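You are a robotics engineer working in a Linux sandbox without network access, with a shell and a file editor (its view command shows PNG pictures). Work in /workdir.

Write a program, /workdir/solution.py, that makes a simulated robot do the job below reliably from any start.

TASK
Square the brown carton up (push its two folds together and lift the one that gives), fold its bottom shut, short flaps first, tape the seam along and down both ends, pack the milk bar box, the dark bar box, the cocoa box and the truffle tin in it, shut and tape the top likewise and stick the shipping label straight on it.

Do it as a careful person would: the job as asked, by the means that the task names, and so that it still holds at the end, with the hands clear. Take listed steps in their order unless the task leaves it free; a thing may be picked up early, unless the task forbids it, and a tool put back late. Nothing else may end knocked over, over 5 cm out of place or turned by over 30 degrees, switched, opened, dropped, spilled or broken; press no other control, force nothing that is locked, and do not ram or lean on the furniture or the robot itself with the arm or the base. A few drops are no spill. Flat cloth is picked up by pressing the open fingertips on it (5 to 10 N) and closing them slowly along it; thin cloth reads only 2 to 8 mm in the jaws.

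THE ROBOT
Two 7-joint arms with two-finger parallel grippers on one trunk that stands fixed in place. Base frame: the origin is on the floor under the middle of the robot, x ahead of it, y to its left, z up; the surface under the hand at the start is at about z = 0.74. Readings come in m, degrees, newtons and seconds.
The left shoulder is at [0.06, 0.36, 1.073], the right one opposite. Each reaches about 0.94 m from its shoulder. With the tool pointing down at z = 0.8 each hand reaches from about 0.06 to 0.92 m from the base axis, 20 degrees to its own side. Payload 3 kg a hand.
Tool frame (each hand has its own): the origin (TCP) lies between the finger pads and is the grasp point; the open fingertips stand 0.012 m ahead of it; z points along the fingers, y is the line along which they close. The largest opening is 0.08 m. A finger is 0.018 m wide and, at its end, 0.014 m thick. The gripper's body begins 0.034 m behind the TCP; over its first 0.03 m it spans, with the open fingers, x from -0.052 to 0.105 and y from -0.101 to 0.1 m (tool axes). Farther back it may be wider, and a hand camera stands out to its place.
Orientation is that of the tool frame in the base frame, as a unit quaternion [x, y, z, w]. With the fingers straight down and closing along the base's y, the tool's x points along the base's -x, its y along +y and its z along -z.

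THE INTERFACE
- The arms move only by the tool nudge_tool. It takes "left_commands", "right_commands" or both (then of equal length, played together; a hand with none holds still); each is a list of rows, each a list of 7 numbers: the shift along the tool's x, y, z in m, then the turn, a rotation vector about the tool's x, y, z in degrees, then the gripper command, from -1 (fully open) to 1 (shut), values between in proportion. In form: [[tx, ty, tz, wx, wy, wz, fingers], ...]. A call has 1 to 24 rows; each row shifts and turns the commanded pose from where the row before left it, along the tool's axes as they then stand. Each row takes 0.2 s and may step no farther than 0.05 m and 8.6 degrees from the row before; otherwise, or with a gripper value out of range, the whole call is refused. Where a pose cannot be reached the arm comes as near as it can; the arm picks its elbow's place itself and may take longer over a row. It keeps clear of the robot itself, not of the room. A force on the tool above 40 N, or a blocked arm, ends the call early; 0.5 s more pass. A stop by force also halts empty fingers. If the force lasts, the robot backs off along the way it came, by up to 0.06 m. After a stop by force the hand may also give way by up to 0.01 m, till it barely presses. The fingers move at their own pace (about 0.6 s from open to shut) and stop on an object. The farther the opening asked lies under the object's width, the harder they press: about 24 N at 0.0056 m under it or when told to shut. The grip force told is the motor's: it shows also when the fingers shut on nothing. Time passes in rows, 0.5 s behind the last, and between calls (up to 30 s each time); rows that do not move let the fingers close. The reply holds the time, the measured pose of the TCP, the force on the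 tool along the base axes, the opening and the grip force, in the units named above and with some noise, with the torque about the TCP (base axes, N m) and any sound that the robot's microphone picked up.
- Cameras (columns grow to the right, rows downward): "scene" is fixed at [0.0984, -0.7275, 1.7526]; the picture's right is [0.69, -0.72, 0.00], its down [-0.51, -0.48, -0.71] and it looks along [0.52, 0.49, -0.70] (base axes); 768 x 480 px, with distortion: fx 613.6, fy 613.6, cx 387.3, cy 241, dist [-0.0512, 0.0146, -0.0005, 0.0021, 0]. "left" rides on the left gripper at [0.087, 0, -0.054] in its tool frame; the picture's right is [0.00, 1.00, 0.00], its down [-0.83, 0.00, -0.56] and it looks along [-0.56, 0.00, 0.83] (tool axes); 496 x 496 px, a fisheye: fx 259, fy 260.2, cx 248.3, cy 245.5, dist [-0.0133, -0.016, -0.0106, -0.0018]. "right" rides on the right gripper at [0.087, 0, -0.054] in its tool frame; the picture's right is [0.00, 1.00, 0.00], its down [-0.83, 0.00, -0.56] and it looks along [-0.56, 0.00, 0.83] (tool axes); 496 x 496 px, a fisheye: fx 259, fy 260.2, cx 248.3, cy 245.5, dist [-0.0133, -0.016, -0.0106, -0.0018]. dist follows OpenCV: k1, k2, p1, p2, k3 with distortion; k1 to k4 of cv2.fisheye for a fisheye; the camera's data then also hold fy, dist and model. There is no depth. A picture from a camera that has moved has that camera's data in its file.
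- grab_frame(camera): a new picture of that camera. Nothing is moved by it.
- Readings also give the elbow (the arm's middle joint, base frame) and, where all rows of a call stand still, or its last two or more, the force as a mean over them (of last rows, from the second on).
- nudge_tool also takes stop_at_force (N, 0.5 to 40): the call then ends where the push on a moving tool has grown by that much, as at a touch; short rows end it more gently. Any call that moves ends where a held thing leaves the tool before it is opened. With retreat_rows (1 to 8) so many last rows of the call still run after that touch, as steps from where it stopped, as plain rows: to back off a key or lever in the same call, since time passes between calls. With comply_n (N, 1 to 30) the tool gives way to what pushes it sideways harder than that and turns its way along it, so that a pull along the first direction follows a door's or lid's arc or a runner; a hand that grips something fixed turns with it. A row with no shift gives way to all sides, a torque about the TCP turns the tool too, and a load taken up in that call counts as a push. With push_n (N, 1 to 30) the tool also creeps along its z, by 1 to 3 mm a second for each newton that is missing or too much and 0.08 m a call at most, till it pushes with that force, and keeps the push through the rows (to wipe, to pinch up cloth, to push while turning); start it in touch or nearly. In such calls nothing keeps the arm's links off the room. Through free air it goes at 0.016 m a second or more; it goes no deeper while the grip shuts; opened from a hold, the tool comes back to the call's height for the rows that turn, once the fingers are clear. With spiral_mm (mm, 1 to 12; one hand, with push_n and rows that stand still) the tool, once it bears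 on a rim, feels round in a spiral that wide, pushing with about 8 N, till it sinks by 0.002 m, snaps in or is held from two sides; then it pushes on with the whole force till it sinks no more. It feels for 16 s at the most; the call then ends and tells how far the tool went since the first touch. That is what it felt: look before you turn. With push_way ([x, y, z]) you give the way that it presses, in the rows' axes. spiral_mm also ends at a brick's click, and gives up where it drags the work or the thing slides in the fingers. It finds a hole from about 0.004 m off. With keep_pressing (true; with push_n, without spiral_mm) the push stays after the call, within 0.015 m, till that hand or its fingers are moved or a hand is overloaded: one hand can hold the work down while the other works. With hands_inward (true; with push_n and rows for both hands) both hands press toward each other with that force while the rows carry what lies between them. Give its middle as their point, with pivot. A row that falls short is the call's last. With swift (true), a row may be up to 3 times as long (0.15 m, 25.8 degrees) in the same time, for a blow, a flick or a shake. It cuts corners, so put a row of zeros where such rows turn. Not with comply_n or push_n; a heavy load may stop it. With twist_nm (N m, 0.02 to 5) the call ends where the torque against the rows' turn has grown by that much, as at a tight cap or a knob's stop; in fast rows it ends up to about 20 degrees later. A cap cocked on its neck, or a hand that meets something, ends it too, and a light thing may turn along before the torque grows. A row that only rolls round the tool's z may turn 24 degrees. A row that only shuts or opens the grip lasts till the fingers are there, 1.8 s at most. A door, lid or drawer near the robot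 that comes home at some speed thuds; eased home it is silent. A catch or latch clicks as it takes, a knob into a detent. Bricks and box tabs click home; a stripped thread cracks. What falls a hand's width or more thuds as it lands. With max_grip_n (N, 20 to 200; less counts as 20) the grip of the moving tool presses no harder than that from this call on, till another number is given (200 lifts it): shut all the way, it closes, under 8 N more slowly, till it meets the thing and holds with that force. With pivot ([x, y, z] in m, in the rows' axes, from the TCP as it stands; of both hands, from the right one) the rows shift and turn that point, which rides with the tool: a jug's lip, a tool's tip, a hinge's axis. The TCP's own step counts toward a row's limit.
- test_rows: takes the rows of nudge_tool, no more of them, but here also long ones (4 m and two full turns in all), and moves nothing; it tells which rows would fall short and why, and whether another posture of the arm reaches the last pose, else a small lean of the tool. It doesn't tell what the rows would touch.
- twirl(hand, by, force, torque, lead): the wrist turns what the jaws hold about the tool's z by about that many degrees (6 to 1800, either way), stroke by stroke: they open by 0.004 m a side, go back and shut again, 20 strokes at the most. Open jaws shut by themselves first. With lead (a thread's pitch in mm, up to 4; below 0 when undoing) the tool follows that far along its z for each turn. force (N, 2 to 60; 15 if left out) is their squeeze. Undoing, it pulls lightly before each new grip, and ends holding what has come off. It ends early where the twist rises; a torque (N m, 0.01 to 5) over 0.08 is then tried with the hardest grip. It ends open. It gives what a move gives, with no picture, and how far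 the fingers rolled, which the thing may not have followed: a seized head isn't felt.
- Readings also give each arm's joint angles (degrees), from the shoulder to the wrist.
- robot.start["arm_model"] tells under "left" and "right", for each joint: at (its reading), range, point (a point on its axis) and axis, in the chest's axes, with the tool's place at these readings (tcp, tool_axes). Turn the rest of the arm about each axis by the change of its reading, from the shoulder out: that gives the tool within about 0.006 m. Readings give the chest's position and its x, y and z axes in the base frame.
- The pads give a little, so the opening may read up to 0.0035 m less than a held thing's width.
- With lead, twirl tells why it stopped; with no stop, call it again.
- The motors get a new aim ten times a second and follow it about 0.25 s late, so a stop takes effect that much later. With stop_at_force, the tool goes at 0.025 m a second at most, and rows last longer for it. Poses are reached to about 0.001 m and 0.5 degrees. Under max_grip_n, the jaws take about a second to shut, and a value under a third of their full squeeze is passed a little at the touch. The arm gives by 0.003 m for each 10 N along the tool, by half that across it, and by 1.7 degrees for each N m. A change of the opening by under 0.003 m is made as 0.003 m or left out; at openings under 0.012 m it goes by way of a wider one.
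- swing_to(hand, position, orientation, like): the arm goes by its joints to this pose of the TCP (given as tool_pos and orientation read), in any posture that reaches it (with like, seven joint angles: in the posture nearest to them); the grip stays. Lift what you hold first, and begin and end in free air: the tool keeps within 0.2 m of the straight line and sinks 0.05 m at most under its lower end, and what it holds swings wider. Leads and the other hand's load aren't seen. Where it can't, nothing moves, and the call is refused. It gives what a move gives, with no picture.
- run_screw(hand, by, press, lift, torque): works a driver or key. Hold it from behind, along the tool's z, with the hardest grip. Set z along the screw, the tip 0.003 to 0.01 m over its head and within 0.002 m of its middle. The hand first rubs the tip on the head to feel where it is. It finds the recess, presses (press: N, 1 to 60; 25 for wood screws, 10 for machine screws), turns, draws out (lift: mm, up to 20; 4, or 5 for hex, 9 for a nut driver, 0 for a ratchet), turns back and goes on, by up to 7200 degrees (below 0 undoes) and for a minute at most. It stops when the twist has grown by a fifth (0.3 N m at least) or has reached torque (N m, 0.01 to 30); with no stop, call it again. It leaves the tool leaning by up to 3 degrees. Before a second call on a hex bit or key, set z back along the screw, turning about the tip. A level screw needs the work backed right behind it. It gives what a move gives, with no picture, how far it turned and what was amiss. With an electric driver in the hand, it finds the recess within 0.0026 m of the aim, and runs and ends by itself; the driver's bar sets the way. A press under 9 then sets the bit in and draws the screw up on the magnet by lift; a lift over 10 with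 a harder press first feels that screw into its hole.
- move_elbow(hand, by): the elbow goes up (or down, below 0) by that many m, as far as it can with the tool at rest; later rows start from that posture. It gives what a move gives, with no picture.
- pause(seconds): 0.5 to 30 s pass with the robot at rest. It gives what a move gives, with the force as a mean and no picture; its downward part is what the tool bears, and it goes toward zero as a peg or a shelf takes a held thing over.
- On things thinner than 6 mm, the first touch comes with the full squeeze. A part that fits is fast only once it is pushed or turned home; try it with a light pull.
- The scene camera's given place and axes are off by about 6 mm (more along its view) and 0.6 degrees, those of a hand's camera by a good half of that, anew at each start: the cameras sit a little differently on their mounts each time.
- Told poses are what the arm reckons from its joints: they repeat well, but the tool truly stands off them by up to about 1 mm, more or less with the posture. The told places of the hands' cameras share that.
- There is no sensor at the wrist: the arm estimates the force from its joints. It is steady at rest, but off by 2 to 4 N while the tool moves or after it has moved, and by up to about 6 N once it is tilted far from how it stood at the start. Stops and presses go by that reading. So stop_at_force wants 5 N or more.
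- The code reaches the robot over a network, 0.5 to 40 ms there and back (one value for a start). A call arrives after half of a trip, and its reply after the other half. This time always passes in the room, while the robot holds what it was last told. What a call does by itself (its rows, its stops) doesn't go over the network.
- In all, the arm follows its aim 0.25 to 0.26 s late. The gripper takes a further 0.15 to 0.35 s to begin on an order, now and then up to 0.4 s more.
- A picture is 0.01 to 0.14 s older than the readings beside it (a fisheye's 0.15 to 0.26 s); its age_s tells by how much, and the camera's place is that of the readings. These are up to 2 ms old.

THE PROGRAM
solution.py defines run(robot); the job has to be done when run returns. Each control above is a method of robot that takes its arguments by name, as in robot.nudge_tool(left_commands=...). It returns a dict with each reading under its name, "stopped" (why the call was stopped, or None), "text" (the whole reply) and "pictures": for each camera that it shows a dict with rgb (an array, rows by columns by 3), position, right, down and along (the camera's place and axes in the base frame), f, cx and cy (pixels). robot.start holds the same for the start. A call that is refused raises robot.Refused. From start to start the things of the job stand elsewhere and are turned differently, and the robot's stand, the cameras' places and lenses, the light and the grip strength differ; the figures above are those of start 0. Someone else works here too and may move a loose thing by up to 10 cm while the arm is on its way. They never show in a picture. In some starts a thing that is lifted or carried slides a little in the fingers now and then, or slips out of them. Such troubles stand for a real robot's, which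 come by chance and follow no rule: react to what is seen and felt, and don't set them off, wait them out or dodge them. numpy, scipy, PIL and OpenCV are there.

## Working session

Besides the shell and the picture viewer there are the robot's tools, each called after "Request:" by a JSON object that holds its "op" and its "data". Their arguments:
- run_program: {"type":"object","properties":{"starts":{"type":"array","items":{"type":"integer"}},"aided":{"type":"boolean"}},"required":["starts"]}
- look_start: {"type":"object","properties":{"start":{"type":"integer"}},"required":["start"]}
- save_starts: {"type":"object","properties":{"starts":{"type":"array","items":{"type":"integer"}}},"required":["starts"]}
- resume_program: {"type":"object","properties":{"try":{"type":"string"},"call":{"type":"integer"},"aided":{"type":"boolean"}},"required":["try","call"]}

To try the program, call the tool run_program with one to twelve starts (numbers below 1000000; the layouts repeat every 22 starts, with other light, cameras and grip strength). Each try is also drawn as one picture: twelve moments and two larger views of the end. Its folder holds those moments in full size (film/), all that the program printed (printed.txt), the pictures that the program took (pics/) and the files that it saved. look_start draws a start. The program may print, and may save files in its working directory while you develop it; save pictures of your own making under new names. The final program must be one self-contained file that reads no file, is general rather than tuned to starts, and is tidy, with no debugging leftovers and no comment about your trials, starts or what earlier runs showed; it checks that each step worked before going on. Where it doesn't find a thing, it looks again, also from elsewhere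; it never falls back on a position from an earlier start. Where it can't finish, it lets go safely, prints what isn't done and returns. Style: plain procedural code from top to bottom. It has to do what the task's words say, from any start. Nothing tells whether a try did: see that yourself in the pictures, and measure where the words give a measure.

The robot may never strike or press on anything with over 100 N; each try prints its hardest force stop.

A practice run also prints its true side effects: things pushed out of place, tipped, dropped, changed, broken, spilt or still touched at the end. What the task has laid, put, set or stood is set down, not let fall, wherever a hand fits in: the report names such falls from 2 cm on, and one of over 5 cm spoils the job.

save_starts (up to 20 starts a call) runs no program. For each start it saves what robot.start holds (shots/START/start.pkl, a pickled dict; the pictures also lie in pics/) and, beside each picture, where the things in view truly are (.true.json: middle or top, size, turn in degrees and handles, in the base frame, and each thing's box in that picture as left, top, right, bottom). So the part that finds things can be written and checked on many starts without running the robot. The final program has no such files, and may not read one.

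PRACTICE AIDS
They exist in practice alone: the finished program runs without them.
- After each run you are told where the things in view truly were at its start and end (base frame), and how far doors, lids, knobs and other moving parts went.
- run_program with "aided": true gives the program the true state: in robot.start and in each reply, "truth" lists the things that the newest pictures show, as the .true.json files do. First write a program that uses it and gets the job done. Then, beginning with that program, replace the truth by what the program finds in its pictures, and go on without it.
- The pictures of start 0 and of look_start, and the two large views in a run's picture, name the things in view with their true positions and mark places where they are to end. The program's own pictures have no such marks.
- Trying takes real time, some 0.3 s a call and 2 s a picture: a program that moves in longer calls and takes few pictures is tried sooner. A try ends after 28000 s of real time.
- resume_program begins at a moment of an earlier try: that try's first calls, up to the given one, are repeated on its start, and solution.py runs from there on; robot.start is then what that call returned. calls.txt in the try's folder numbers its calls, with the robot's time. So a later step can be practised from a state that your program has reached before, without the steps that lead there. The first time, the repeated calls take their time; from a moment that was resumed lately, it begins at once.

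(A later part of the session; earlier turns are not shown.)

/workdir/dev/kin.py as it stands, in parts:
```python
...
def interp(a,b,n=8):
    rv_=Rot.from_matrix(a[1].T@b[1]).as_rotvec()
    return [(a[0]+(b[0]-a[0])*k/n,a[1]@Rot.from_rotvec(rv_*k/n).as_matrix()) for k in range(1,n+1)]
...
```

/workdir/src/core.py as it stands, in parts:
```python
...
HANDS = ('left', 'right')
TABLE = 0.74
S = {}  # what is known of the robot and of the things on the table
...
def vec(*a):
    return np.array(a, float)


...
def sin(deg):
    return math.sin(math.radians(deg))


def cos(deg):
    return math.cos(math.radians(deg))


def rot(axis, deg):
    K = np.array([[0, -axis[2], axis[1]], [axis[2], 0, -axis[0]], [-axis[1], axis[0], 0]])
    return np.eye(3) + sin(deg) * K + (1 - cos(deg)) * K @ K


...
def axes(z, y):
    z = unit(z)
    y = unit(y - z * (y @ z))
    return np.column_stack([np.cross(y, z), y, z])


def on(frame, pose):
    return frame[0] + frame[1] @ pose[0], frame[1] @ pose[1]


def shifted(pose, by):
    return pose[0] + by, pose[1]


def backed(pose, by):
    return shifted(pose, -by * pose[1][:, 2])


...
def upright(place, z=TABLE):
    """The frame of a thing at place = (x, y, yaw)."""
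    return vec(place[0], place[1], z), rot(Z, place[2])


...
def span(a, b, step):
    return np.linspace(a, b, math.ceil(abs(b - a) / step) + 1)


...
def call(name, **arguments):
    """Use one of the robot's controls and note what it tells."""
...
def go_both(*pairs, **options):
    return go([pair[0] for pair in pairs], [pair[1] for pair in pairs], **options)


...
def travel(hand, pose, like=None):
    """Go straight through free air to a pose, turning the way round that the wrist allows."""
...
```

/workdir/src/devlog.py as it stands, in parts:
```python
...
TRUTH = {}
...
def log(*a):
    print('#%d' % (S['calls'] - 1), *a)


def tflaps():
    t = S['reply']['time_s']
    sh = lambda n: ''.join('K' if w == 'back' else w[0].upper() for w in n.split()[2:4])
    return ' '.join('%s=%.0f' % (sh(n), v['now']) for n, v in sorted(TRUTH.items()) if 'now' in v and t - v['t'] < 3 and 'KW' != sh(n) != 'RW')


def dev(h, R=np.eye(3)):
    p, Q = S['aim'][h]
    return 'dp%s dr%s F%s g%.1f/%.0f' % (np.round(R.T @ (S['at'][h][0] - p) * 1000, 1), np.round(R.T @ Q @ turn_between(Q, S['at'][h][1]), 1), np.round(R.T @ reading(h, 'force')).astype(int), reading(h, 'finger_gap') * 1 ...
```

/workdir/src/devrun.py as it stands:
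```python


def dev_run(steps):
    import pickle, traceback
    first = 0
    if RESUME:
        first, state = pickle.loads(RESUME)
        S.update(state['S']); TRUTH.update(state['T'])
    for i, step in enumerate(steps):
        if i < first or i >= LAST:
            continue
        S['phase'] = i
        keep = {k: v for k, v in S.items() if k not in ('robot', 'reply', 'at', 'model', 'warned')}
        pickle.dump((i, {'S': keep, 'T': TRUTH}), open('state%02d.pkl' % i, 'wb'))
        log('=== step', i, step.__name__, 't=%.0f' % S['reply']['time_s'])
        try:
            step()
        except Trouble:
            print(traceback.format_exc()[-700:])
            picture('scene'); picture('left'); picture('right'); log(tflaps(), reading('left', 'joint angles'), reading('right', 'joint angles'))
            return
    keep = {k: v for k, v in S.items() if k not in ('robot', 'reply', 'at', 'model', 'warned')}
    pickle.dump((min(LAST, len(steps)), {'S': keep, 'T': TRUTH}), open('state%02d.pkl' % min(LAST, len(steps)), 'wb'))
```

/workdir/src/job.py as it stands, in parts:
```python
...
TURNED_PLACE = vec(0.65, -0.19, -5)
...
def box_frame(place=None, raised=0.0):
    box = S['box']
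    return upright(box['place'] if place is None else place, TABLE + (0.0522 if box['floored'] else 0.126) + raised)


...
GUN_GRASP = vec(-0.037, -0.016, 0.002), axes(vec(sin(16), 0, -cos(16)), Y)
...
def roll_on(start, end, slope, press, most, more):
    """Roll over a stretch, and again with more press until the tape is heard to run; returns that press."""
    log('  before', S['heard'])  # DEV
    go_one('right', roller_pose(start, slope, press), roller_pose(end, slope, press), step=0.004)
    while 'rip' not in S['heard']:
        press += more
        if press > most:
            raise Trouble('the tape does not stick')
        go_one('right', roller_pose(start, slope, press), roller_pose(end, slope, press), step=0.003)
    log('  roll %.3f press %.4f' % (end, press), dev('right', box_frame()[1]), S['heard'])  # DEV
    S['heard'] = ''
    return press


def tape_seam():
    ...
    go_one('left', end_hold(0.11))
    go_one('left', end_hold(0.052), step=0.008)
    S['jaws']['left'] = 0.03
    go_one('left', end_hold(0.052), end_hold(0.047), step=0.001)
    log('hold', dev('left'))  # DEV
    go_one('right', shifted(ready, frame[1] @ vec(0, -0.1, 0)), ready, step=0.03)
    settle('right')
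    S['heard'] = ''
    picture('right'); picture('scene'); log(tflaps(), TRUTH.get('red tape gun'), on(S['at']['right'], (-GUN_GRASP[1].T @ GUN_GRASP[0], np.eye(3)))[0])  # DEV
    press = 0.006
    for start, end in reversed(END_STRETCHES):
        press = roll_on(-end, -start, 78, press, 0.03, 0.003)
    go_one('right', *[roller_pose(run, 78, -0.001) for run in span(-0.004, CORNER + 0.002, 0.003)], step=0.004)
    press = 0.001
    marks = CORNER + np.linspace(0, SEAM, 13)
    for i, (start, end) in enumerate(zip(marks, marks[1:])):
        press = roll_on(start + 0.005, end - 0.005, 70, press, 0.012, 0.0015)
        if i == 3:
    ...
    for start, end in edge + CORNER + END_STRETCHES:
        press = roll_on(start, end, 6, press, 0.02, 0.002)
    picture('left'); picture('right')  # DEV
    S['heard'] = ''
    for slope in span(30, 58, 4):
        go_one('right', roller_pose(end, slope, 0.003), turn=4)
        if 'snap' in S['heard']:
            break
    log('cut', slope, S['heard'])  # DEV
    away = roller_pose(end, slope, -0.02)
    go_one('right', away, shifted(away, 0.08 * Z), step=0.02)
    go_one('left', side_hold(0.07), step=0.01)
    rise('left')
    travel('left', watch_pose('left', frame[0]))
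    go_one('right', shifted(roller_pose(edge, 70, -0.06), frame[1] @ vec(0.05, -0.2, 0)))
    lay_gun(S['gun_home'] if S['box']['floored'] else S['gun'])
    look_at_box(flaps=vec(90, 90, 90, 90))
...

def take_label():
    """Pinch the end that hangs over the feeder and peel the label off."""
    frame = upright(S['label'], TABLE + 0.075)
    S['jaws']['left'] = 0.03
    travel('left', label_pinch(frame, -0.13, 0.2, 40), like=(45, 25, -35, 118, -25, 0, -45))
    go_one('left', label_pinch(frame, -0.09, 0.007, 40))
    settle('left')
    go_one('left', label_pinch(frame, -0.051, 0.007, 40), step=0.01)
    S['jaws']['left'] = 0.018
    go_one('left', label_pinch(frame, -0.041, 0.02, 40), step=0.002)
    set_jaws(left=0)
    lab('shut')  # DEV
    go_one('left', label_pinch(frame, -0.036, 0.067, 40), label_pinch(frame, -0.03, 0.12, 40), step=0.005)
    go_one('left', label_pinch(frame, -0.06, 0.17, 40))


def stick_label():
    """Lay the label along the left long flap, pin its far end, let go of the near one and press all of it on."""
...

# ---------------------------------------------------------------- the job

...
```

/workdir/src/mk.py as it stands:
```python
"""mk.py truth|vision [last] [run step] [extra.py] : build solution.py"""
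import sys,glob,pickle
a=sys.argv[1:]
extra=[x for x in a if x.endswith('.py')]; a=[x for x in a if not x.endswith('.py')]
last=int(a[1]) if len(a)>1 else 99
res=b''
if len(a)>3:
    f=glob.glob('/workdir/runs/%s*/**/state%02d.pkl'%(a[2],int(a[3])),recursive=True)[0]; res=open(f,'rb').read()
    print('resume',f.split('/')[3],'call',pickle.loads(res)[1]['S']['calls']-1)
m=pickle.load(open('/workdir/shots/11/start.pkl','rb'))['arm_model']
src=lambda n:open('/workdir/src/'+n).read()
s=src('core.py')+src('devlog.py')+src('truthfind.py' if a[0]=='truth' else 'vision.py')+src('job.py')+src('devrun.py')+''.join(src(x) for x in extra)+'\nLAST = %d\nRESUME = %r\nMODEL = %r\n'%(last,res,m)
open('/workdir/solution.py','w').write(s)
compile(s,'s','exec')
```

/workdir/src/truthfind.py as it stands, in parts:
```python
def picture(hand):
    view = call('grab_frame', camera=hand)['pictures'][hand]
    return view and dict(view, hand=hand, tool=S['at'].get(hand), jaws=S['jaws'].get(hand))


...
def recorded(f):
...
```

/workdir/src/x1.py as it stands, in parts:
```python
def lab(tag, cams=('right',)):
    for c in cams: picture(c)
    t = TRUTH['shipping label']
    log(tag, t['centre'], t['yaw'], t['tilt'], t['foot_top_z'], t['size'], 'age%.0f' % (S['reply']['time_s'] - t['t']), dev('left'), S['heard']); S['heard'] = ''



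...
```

View /workdir/pics/m.png

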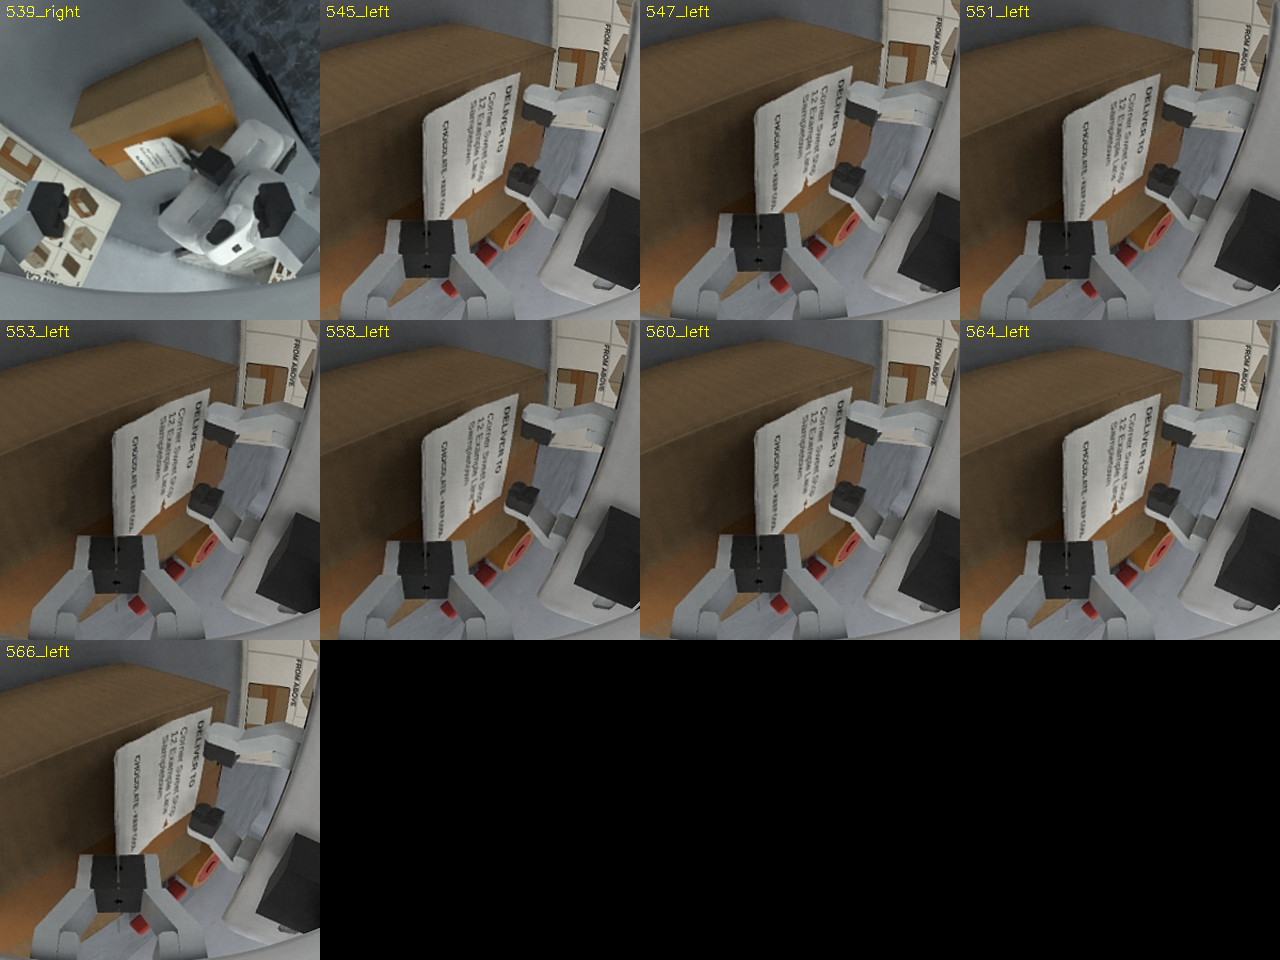

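```bash
cd /workdir; ls runs/049_start3/*.pkl; cat > src/x2.py <<'E'


def stick_test():
    stick_label()
    start = S['box']['place']

    def clamp(angle, press=0.004, lift=0.02, tilt=None):
        place = start + (TURNED_PLACE - start) * angle / 180
        height = 0.1136 * sin(angle) + max(0.126 * cos(angle), -0.053 * cos(angle)) + lift
        frame = on(upright(place, TABLE + height), (np.zeros(3), rot(Y, angle)))
        tilt = np.interp(angle, [20, 160], [10, -10]) if tilt is None else tilt
        pair = []
        for side in (1, -1):
            z, x = -side * cos(tilt) * Y - sin(tilt) * Z, side * sin(tilt) * Y - cos(tilt) * Z
            edge = 0.009 * np.sign(tilt)
            tip = vec(0, side * (0.0785 - press), edge - 0.008) + edge * x
            pair.append(on(frame, (tip - 0.012 * z, axes(z, np.cross(z, x)))))
        return pair

    wide = clamp(0, -0.03, 0)
    S['jaws'].update(left=0.08, right=0.08)
    for hand, pose, like in zip(HANDS, wide, ((18, 60, 13, 66, 61, 68, -119), (-9, 22, 2, 128, 89, 61, -147))):
        travel(hand, shifted(backed(pose, 0.02), 0.2 * Z), like=like)
    go_both(wide)
    go_both(clamp(0, lift=0), step=0.004)
    go_both(clamp(0), step=0.005)
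    for a in (90, 180):
        go_both(*[clamp(angle, lift=0.02 + angle / 180 * 0.06) for angle in span(a - 90, a, 4.5)])
        call('pause', seconds=4)
        lab('tilt %d' % a, ('scene', 'left', 'right')); log(TRUTH['brown carton'])


STEPS = [stick_test] * 20
E
sed -i "s/^    lab('\(laid\|pinned\|open\|back\|off\|left away\|right away\|shut\)'.*# DEV$//; s/^        lab('dab.*# DEV$//" src/job.py; python3 - <<'E'
import re
p='/workdir/src/job.py'; s=open(p).read()
i=s.index('def take_label'); j=s.index('# ---------------------------------------------------------------- the job')
b=s[i:j]
b=re.sub(r'\n\n(?=    [a-zA-Z])','\n',b).replace("R))\n    take_label()","R))\n\n    take_label()")
s=s[:i]+b+s[j:]
open(p,'w').write(s); print(b)
E
python3 src/mk.py truth 9 049 8 x1.py x2.py
```

```text
runs/049_start3/state06.pkl
runs/049_start3/state07.pkl
runs/049_start3/state08.pkl
runs/049_start3/state09.pkl
def take_label():
    """Pinch the end that hangs over the feeder and peel the label off."""
    frame = upright(S['label'], TABLE + 0.075)
    S['jaws']['left'] = 0.03
    travel('left', label_pinch(frame, -0.13, 0.2, 40), like=(45, 25, -35, 118, -25, 0, -45))
    go_one('left', label_pinch(frame, -0.09, 0.007, 40))
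    settle('left')
    go_one('left', label_pinch(frame, -0.051, 0.007, 40), step=0.01)
    S['jaws']['left'] = 0.018
    go_one('left', label_pinch(frame, -0.041, 0.02, 40), step=0.002)
    set_jaws(left=0)
    go_one('left', label_pinch(frame, -0.036, 0.067, 40), label_pinch(frame, -0.03, 0.12, 40), step=0.005)
    go_one('left', label_pinch(frame, -0.06, 0.17, 40))


def stick_label():
    """Lay the label along the left long flap, pin its far end, let go of the near one and press all of it on."""
    def dab(along, height, lean=0):
        R = rot(Y, lean) @ axes(-Z, -Y)
        return on(frame, (vec(along, 0, height + 0.009 * sin(lean)) - 0.012 * R[:, 2], R))

    take_label()
    frame = on(box_frame(), (vec(0, 0.036, 0.0528), np.eye(3)))
    go_one('left', label_pinch(frame, -0.011, 0.13, 40))
    settle('left')
    go_one('left', *[label_pinch(frame, *way) for way in ((-0.011, 0.08, 40), (-0.028, 0.06, 45), (-0.039, 0.033, 50))], step=0.005)
    S['jaws']['right'] = 0.04
    travel('right', shifted(dab(0.05, 0.1, 10), -0.2 * frame[1][:, 1]))
    go_one('right', dab(0.06, 0.05, 12), dab(0.04, 0.01, 12), step=0.03)
    go_one('right', dab(0.04, -0.005, 12), step=0.003)
    set_jaws(left=0.02)
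    go_one('left', label_pinch(frame, -0.055, 0.033, 50), step=0.004)
    go_one('left', label_pinch(frame, -0.09, 0.04, 50), step=0.004)
    go_one('left', shifted(label_pinch(frame, -0.1, 0.06, 50), 0.2 * frame[1][:, 1]))
    stand_by('left')
    go_one('right', dab(0.04, 0.008, 12), dab(0.03, 0.03))
    for along in span(0.028, -0.046, 0.019):
        go_one('right', dab(along, 0.012), dab(along, -0.005), dab(along, -0.005), dab(along, 0.012), step=0.004)
    look_at_box()
    lab('end')  # DEV



resume 049_start3 call 224
```

Request:
{"op": "resume_program", "data": {"try": "049_start3", "call": 224, "aided": true}}

```text
start 3: the program ran to its end; ended at 516 s after 48 calls; force stops 0; side effects: pk carton is still touched; pk carton back is still touched; picture: runs/065_start3/film.png
truly, at the start (base frame, m): brown carton middle [0.738, -0.21, 0.742], turned -83.0 degrees; milk bar box middle [0.61, 0.017, 0.758], turned 29.0 degrees; brown carton inside top [0.694, -0.216, 0.818], turned -83.0 degrees; dark bar box middle [0.746, -0.005, 0.758], turned 20.0 degrees; cocoa box middle [0.723, 0.105, 0.758], turned -116.0 degrees; truffle tin middle [0.61, 0.19, 0.758], turned 12.0 degrees; shipping label middle [0.869, 0.136, 0.815], turned -94.0 degrees; brown carton left bottom flap middle [0.649, -0.186, 0.748], turned to 0.0 degrees (shut 90.0, open 0.0); brown carton front bottom flap middle [0.65, -0.222, 0.742], turned to 0.0 degrees (shut 90.0, open 0.0); brown carton left wall middle [0.734, -0.176, 0.748], turned to 2.0 degrees (shut 90.0, open 0.0); brown carton back bottom flap middle [0.669, -0.37, 0.751], turned to 0.0 degrees (shut 90.0, open 0.0); brown carton back wall middle [0.757, -0.359, 0.751], turned to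 178.0 degrees (shut 90.0, open 0.0); brown carton right bottom flap middle [0.677, -0.405, 0.744], turned to -0.0 degrees (shut 90.0, open 0.0); brown carton left top flap middle [0.818, -0.165, 0.748], turned to 0.0 degrees (shut 90.0, open 0.0); brown carton right wall middle [0.762, -0.394, 0.744], turned to 2.0 degrees (shut 90.0, open 0.0); brown carton front top flap middle [0.826, -0.199, 0.742], turned to 0.0 degrees (shut 90.0, open 0.0)
truly, at the end (base frame, m): brown carton middle [0.647, -0.266, 0.874], turned 175.0 degrees; milk bar box middle [0.615, 0.06, 0.758], turned 89.0 degrees; dark bar box middle [0.714, 0.206, 0.758], turned -10.0 degrees; truffle tin middle [0.61, 0.19, 0.758], turned 12.0 degrees; brown carton back wall middle [0.654, -0.113, 0.871], turned to 92.6 degrees (shut 90.0, open 0.0); brown carton back top flap middle [0.654, -0.112, 0.96], turned to 1.1 degrees (shut 90.0, open 0.0); brown carton front top flap middle [0.646, -0.265, 0.963], turned to -0.1 degrees (shut 90.0, open 0.0); brown carton left bottom flap middle [0.723, -0.199, 0.826], turned to 89.7 degrees (shut 90.0, open 0.0); brown carton left wall middle [0.762, -0.2, 0.873], turned to 87.4 degrees (shut 90.0, open 0.0); brown carton left top flap middle [0.762, -0.198, 0.958], turned to -0.1 degrees (shut 90.0, open 0.0); label feeder middle [0.895, 0.134, 0.777], turned -94.0 degrees; red tape gun middle [0.809, -0.585, 0.769], turned -4.0 degrees
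truly, parts that move: brown carton left bottom flap turns from 90 (shut) to 0 (open) degrees: 0 at the start, 0 to 93.9 on the way, 89.7 at the end; brown carton front bottom flap turns from 90 (shut) to 0 (open) degrees: 0 at the start, -29 to 90.2 on the way, 89.9 at the end; brown carton left wall turns from 90 (shut) to 0 (open) degrees: 2 at the start, 2 to 89.3 on the way, 87.4 at the end; brown carton back bottom flap turns from 90 (shut) to 0 (open) degrees: 0 at the start, -29 to 90.1 on the way, 89.9 at the end; brown carton back wall turns from 90 (shut) to 0 (open) degrees: 178 at the start, 90.7 to 178 on the way, 92.6 at the end; brown carton right bottom flap turns from 90 (shut) to 0 (open) degrees: -0 at the start, -0 to 93.8 on the way, 89.7 at the end; brown carton left top flap turns from 90 (shut) to 0 (open) degrees: 0 at the start, -0.1 to 0 on the way, -0.1 at the end; brown carton right wall turns from 90 (shut) to 0 (open) degrees: 2 at the start, 2 to 89.3 on the way, 87.4 at the end
#224 === step 8 stick_test t=410
#225 swing left [0.739 0.145 1.015] [ 37  24 -28 109 -74  -2  -3] [ 53  27 -42 117 -28  -8 -41]
#256 carton [ 0.697 -0.192  0.866] -10.0 90 KB=90 KT=2 FB=90 FT=-0 LB=90 LT=-0 LW=87 RB=90
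#257 end [0.703, -0.158, 0.919] -101.0 0 [0.919, 0.919] [0.076, 0.114, 0.0] age0 dp[0. 0. 0.] dr[0. 0. 0.] F[ 0  1 -2] g79.7/0 heard: snap
#267 tilt 90 [0.731, -0.164, 0.903] -98.0 90 [0.846, 0.961] [0.076, 0.114, 0.0] age0 dp[ 1.1  4.4 -0.8] dr[-0.2  0.  -0.1] F[ 2  4 -1] g79.7/0 
#267 {'name': 'brown carton', 'centre': [0.663, -0.267, 0.907], 'size': [0.22, 0.101, 0.004], 'yaw': -64.0, 'tilt': 90, 'foot_top_z': [0.797, 1.017], 't': 506.4}
#272 tilt 180 [0.731, -0.164, 0.903] -98.0 90 [0.846, 0.961] [0.076, 0.114, 0.0] age10 dp[ 1.1  4.9 -1.4] dr[ 0.1  0.2 -0.1] F[0 3 0] g79.7/1 
#272 {'name': 'brown carton', 'centre': [0.647, -0.266, 0.874], 'size': [0.22, 0.101, 0.004], 'yaw': 175.0, 'tilt': 91, 'foot_top_z': [0.823, 0.925], 't': 515.9}
```

```bash
cd /workdir
sed -i "s/^    lab('end')  # DEV/    picture('right'); log(TRUTH['shipping label'])  # DEV/" src/job.py
python3 - <<'E'
p='/workdir/src/job.py'; s=open(p).read()
s=s.replace("""    log('  roll %.3f press %.4f' % (end, press), dev('right', box_frame()[1]), S['heard'])  # DEV
""","""    S.setdefault('rolls', []).append('%.0f%s' % (press * 1000, '*' * (S['heard'].count('rip') - 1) + 'S' * ('snap' in S['heard'])))  # DEV
""").replace("""    log('  before', S['heard'])  # DEV
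""","")
s=s.replace("log('cut', slope, S['heard'])  # DEV","log('cut', slope, S['heard'], ' '.join(S.pop('rolls')))  # DEV")
s=s.replace("""    picture('right'); picture('scene'); log(tflaps(), TRUTH.get('red tape gun'), on(S['at']['right'], (-GUN_GRASP[1].T @ GUN_GRASP[0], np.eye(3)))[0])  # DEV
""","""    picture('right'); log('gun off', (TRUTH['red tape gun']['centre'] - on(S['at']['right'], (-GUN_GRASP[1].T @ GUN_GRASP[0], np.eye(3)))[0]) * 1e3); recorded(lambda v: 0)(picture('right'))  # DEV
""")
s=s.replace("""    picture('right'); log(TRUTH['shipping label'])  # DEV""","""    log(TRUTH['shipping label']['centre'], TRUTH['shipping label']['yaw'], TRUTH['shipping label']['foot_top_z'])  # DEV""")
open(p,'w').write(s)
E
python3 src/mk.py truth; for s in 2 6 8 14; do echo S$s; python3 src/dry.py $s 2>&1 | grep -v "=== step\|carton\|gun \|hold\|clamp\|placed\|^#[0-9]*     " | cut -c1-170| tail -14; done
```

```text
S2
#32 flat [ 0.655 -0.215  0.   ]
#48 lying [ 0.68 -0.22 30.  ] 41
#51 swing right [ 0.55  -0.36   1.058] [ -3 -17  -5 154 123  47 -55] [-34 -19  24 155 125  54 -50]
#78 swing left [ 0.538 -0.053  1.159] [ -6  12  52  97 -10  67   2] [40  7  0 97  0 66 -4]
#118 swing right [ 0.734 -0.428  1.092] [-45  27  29  97  66  73  48] [-23  24   2  97  75  81  46]
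   #146 LIMIT right [-5, -14, 29, 170, 145, 73, -66]
#160 cut 58.0 heard: ripheard: ripheard: ripheard: ripheard: ripheard: ripheard: ripheard: rip 6 6 6 1* 1 1 1 1*** 1 1 1 1 1 1 1 2** 2 2
#176 swing left [ 0.729 -0.065  1.064] [ -11   65   57   63   32   66 -101] [   8   52   17   61   68   79 -110]
#204 swing left [ 0.493 -0.016  1.085] [-14   0  55 118   1  53  -4] [ 40   0   0 118   0  53  -4]
   #265 LIMIT left [-32, 33, 46, 108, -10, 20, -208]
#395 cut 58.0 heard: ripheard: ripheard: ripheard: ripheard: ripheard: ripheard: ripheard: rip 6 6 6 1* 1 1 1 1*** 1 1 1 1 1 1 1 2** 2 2
#411 swing left [0.79  0.163 1.015] [  0  29  20  98 -81  31   4] [ 58  38 -49 104 -21   7 -27]
#440 [0.915, 0.199, 0.815] -74.0 [0.814, 0.816]
cpu 1.9653449058532715
S6
#48 flat [ 0.726 -0.138 -7.   ]
#57 flat [ 0.655 -0.215  0.   ]
#73 lying [ 0.68 -0.22 30.  ] 41
#102 swing left [ 0.538 -0.053  1.159] [-5 11 50 97 -9 67  1] [40  7  0 97  0 66 -4]
   #173 LIMIT right [-14, -15, 38, 170, 146, 75, -64]
#187 cut 58.0 heard: ripheard: ripheard: ripheard: ripheard: ripheard: ripheard: ripheard: rip 6 6 6 1* 1 1 1 1*** 1 1 1 1 1 1 1 2** 2 2
#203 swing left [ 0.729 -0.065  1.064] [ -11   65   57   63   32   66 -101] [   8   52   17   61   68   79 -110]
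#231 swing left [ 0.493 -0.016  1.085] [-14   0  55 118   1  53  -4] [ 40   0   0 118   0  53  -4]
   #314 LIMIT left [-73, 16, 86, 134, -9, 28, -208]
#330 swing left [ 0.493 -0.016  1.085] [ -9   0  50 118   1  53  -4] [ 40   0   0 118   0  53  -4]
#424 cut 58.0 heard: ripheard: ripheard: ripheard: ripheard: ripheard: ripheard: ripheard: rip 6 6 6 1* 1 1 1 1*** 1 1 1 1 1 1 1 2** 2 2
#440 swing left [0.761 0.143 1.015] [  7  26   3 103 -79  -1 -13] [ 28  26 -16 113 -28  -9 -56]
#469 [0.888, 0.114, 0.815] -103.0 [0.814, 0.816]
cpu 2.1911816596984863
S8
#47 astray []
#52 flat [ 0.664 -0.25  29.   ]
#61 flat [ 0.655 -0.215  0.   ]
#77 lying [ 0.68 -0.22 30.  ] 41
#80 swing right [ 0.55  -0.36   1.058] [ -2 -17  -6 154 123  46 -56] [-34 -19  24 155 125  54 -50]
#146 swing right [ 0.734 -0.428  1.092] [-45  27  29  97  66  73  48] [-23  24   2  97  75  81  46]
   #174 LIMIT right [-5, -14, 29, 170, 145, 73, -66]
#188 cut 58.0 heard: ripheard: ripheard: ripheard: ripheard: ripheard: ripheard: ripheard: rip 6 6 6 1* 1 1 1 1*** 1 1 1 1 1 1 1 2** 2 2
#204 swing left [ 0.729 -0.065  1.064] [  -6   60   46   62   43   69 -105] [   8   52   17   61   68   79 -110]
#232 swing left [ 0.493 -0.016  1.085] [-14   0  55 118   1  53  -4] [ 40   0   0 118   0  53  -4]
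#424 cut 58.0 heard: ripheard: ripheard: ripheard: ripheard: ripheard: ripheard: ripheard: rip 6 6 6 1* 1 1 1 1*** 1 1 1 1 1 1 1 2** 2 2
#440 swing left [ 0.782 -0.025  1.015] [ 21  38   6  85 -64  15 -19] [ 46  40 -25  90 -22   4 -45]
#469 [0.91, -0.05, 0.815] -101.0 [0.814, 0.816]
cpu 2.4085452556610107
S14
#271 move dark bar box [ 0.762  0.002 98.   ] -> None
Traceback (most recent call last):
  File "solution.py", line 1101, in dev_run
    step()
    ~~~~^^
  File "solution.py", line 1076, in <lambda>
    *[(lambda name=name: pack(name)) for name in GOODS], fold_short_flaps, bring_back, fold_long_flaps, tape_seam, stick_label]
                         ~~~~^^^^^^
  File "solution.py", line 982, in pack
    raise Trouble('the %s could not be packed' % name)
Trouble: the dark bar box could not be packed

#274  [ 4.538 22.263 19.935 92.485 -2.662 77.517 24.634] [ -1.051 -23.362   5.582 142.275   9.047  55.24  -45.606]
cpu 1.6574516296386719
```

```bash
cd /workdir; for s in $(seq 0 19); do echo S$s $(python3 src/dry.py $s 2>&1 | grep "move \|astray\|Trouble:\|short\|LIMIT left" | cut -c1-110| sed 's/ bar box//; s/  */ /g' | tr '\n' ';'); done; cd dev; python3 lay.py
```

```text
S0 #18 move milk [ 0.729 0.124 82. ] -> [ 0.72 0.131 52. ];#31 move dark [ 0.736 0.031 -175. ] -> [ 0.65 0.202 -205. ];#44 astray [];#107 === step 5 fold_short_flaps t=154;#330 === step 14 fold_short_flaps t=456;
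S1 #18 move milk [ 0.628 0.01 97. ] -> [ 0.65 0.296 67. ];#31 astray [];#95 === step 5 fold_short_flaps t=150;#317 === step 14 fold_short_flaps t=448;
S2 #18 astray [];#82 === step 5 fold_short_flaps t=140; #265 LIMIT left [-32, 33, 46, 108, -10, 20, -208];#305 === step 14 fold_short_flaps t=449;
S3 #18 move milk [ 0.61 0.017 29. ] -> [ 0.603 0.06 29. ];#31 move dark [ 0.746 -0.005 20. ] -> [ 0.743 0.225 20. ];#44 move cocoa box [ 0.723 0.105 -116. ] -> [ 0.72 0.107 -206. ];#58 astray [];#121 === step 5 fold_short_flaps t=183;#345 === step 14 fold_short_flaps t=495;
S4 #18 move cocoa box [ 0.827 0.309 -117. ] -> [ 0.837 0.296 -87. ];#31 astray [];#95 === step 5 fold_short_flaps t=149;#315 === step 14 fold_short_flaps t=442;
S5 #18 move dark [ 0.715 -0.069 175. ] -> [ 0.743 0.06 115. ];#31 astray [];#93 === step 5 fold_short_flaps t=146; #253 LIMIT left [-33, 50, 64, 97, -34, 39, -208];#314 === step 14 fold_short_flaps t=445;
S6 #18 move dark [ 0.747 0.096 -97. ] -> [ 0.767 0.107 -127. ];#31 astray [];#106 === step 5 fold_short_flaps t=161; #314 LIMIT left [-73, 16, 86, 134, -9, 28, -208];#334 === step 14 fold_short_flaps t=475;
S7 #18 move truffle tin [ 0.908 0.221 83. ] -> [ 0.86 0.249 83. ];#34 astray [];#96 === step 5 fold_short_flaps t=158;#317 === step 14 fold_short_flaps t=459;
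S8 #18 move cocoa box [ 0.691 0.033 -112. ] -> [ 0.691 0.06 -112. ];#31 move truffle tin [ 0.793 -0.021 -18. ] -> [ 0.715 0.181 -18. ];#47 astray [];#110 === step 5 fold_short_flaps t=165;#334 === step 14 fold_short_flaps t=474;
S9 #18 move dark [ 0.808 0.071 86. ] -> [ 0.79 0.084 56. ];#31 astray [];#94 === step 5 fold_short_flaps t=148;#314 === step 14 fold_short_flaps t=444;
S10 #18 move milk [ 0.638 -0.048 84. ] -> [ 0.743 0.06 84. ];#31 move dark [ 0.624 0.053 -14. ] -> [ 0.627 0.06 -44. ];#46 move truffle tin [ 0.873 0.094 -27. ] -> [ 0.86 0.107 -57. ];#61 astray [];#124 === step 5 fold_short_flaps t=189; #285 LIMIT left [-7, 11, 35, 129, 11, 15, -208];#348 === step 14 fold_short_flaps t=499;
S11 #18 move milk [ 0.609 0.029 110. ] -> [ 0.603 0.06 80. ];#31 move dark [ 0.73 0.03 166. ] -> [ 0.72 0.06 136. ];#44 astray [];#107 === step 5 fold_short_flaps t=156; #268 LIMIT left [2, 23, 23, 110, 6, 22, -208];#331 === step 14 fold_short_flaps t=468;
S12 #18 astray [];#81 === step 5 fold_short_flaps t=137; #265 LIMIT left [-30, 39, 43, 97, -13, 24, -208];#305 === step 14 fold_short_flaps t=449;
S13 #18 move milk [ 0.666 0.006 -111. ] -> [ 0.65 0.06 -171. ];#31 move dark [ 0.763 0.044 103. ] -> None;#31 astray ['dark'];#94 === step 5 fold_short_flaps t=147;#253 move dark [ 0.763 0.044 103. ] -> None; *[(lambda name=name: pack(name)) for name in GOODS], fold_short_flaps, bring_back, fold_long_flaps, tape_s;Trouble: the dark could not be packed;
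S14 #18 move milk [ 0.676 -0.032 -86. ] -> [ 0.618 0.06 -56. ]; #19 LIMIT left [47, 46, -19, 80, 16, 56, 118];#34 move dark [ 0.762 0.002 98. ] -> None;#34 move cocoa box [ 0.817 0.198 51. ] -> [ 0.812 0.198 51. ];#47 move dark [ 0.762 0.002 98. ] -> None;#47 astray ['dark'];#110 === step 5 fold_short_flaps t=176; #250 LIMIT left [-41, 21, 67, 129, -8, 18, -208];#271 move dark [ 0.762 0.002 98. ] -> None; *[(lambda name=name: pack(name)) for name in GOODS], fold_short_flaps, bring_back, fold_long_flaps, tape_s;Trouble: the dark could not be packed;
S15 #18 move milk [ 0.612 -0.054 168. ] -> [ 0.603 0.225 168. ];#31 move truffle tin [ 0.753 0.037 132. ] -> [ 0.86 0.178 102. ];#46 astray [];#108 === step 5 fold_short_flaps t=169;#328 === step 14 fold_short_flaps t=464;
S16 #19 move dark [ 0.764 0. -165. ] -> [ 0.767 0.06 -195. ];#32 astray [];#94 === step 5 fold_short_flaps t=146; #233 LIMIT left [-10, 12, 37, 128, 9, 15, -208];#318 === step 14 fold_short_flaps t=467;
S17 #18 move dark [ 0.763 0.004 101. ] -> [ 0.72 0.084 131. ];#31 astray [];#93 === step 5 fold_short_flaps t=147; #232 LIMIT left [-25, 15, 53, 128, 2, 16, -208];#317 === step 14 fold_short_flaps t=466;
S18 #18 move dark [ 0.681 0.031 62. ] -> [0.65 0.06 2. ];#31 astray [];#93 === step 5 fold_short_flaps t=152; #275 LIMIT left [-5, 17, 14, 120, 14, 10, -204];#317 === step 14 fold_short_flaps t=468;
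S19 #18 move milk [ 0.603 0.048 -75. ] -> [ 0.603 0.06 -75. ]; #19 LIMIT left [63, 33, -36, 109, 26, 46, 118];#31 astray [];#93 === step 5 fold_short_flaps t=147; #253 LIMIT left [-42, 14, 53, 129, 3, 16, -208];#314 === step 14 fold_short_flaps t=448;
```

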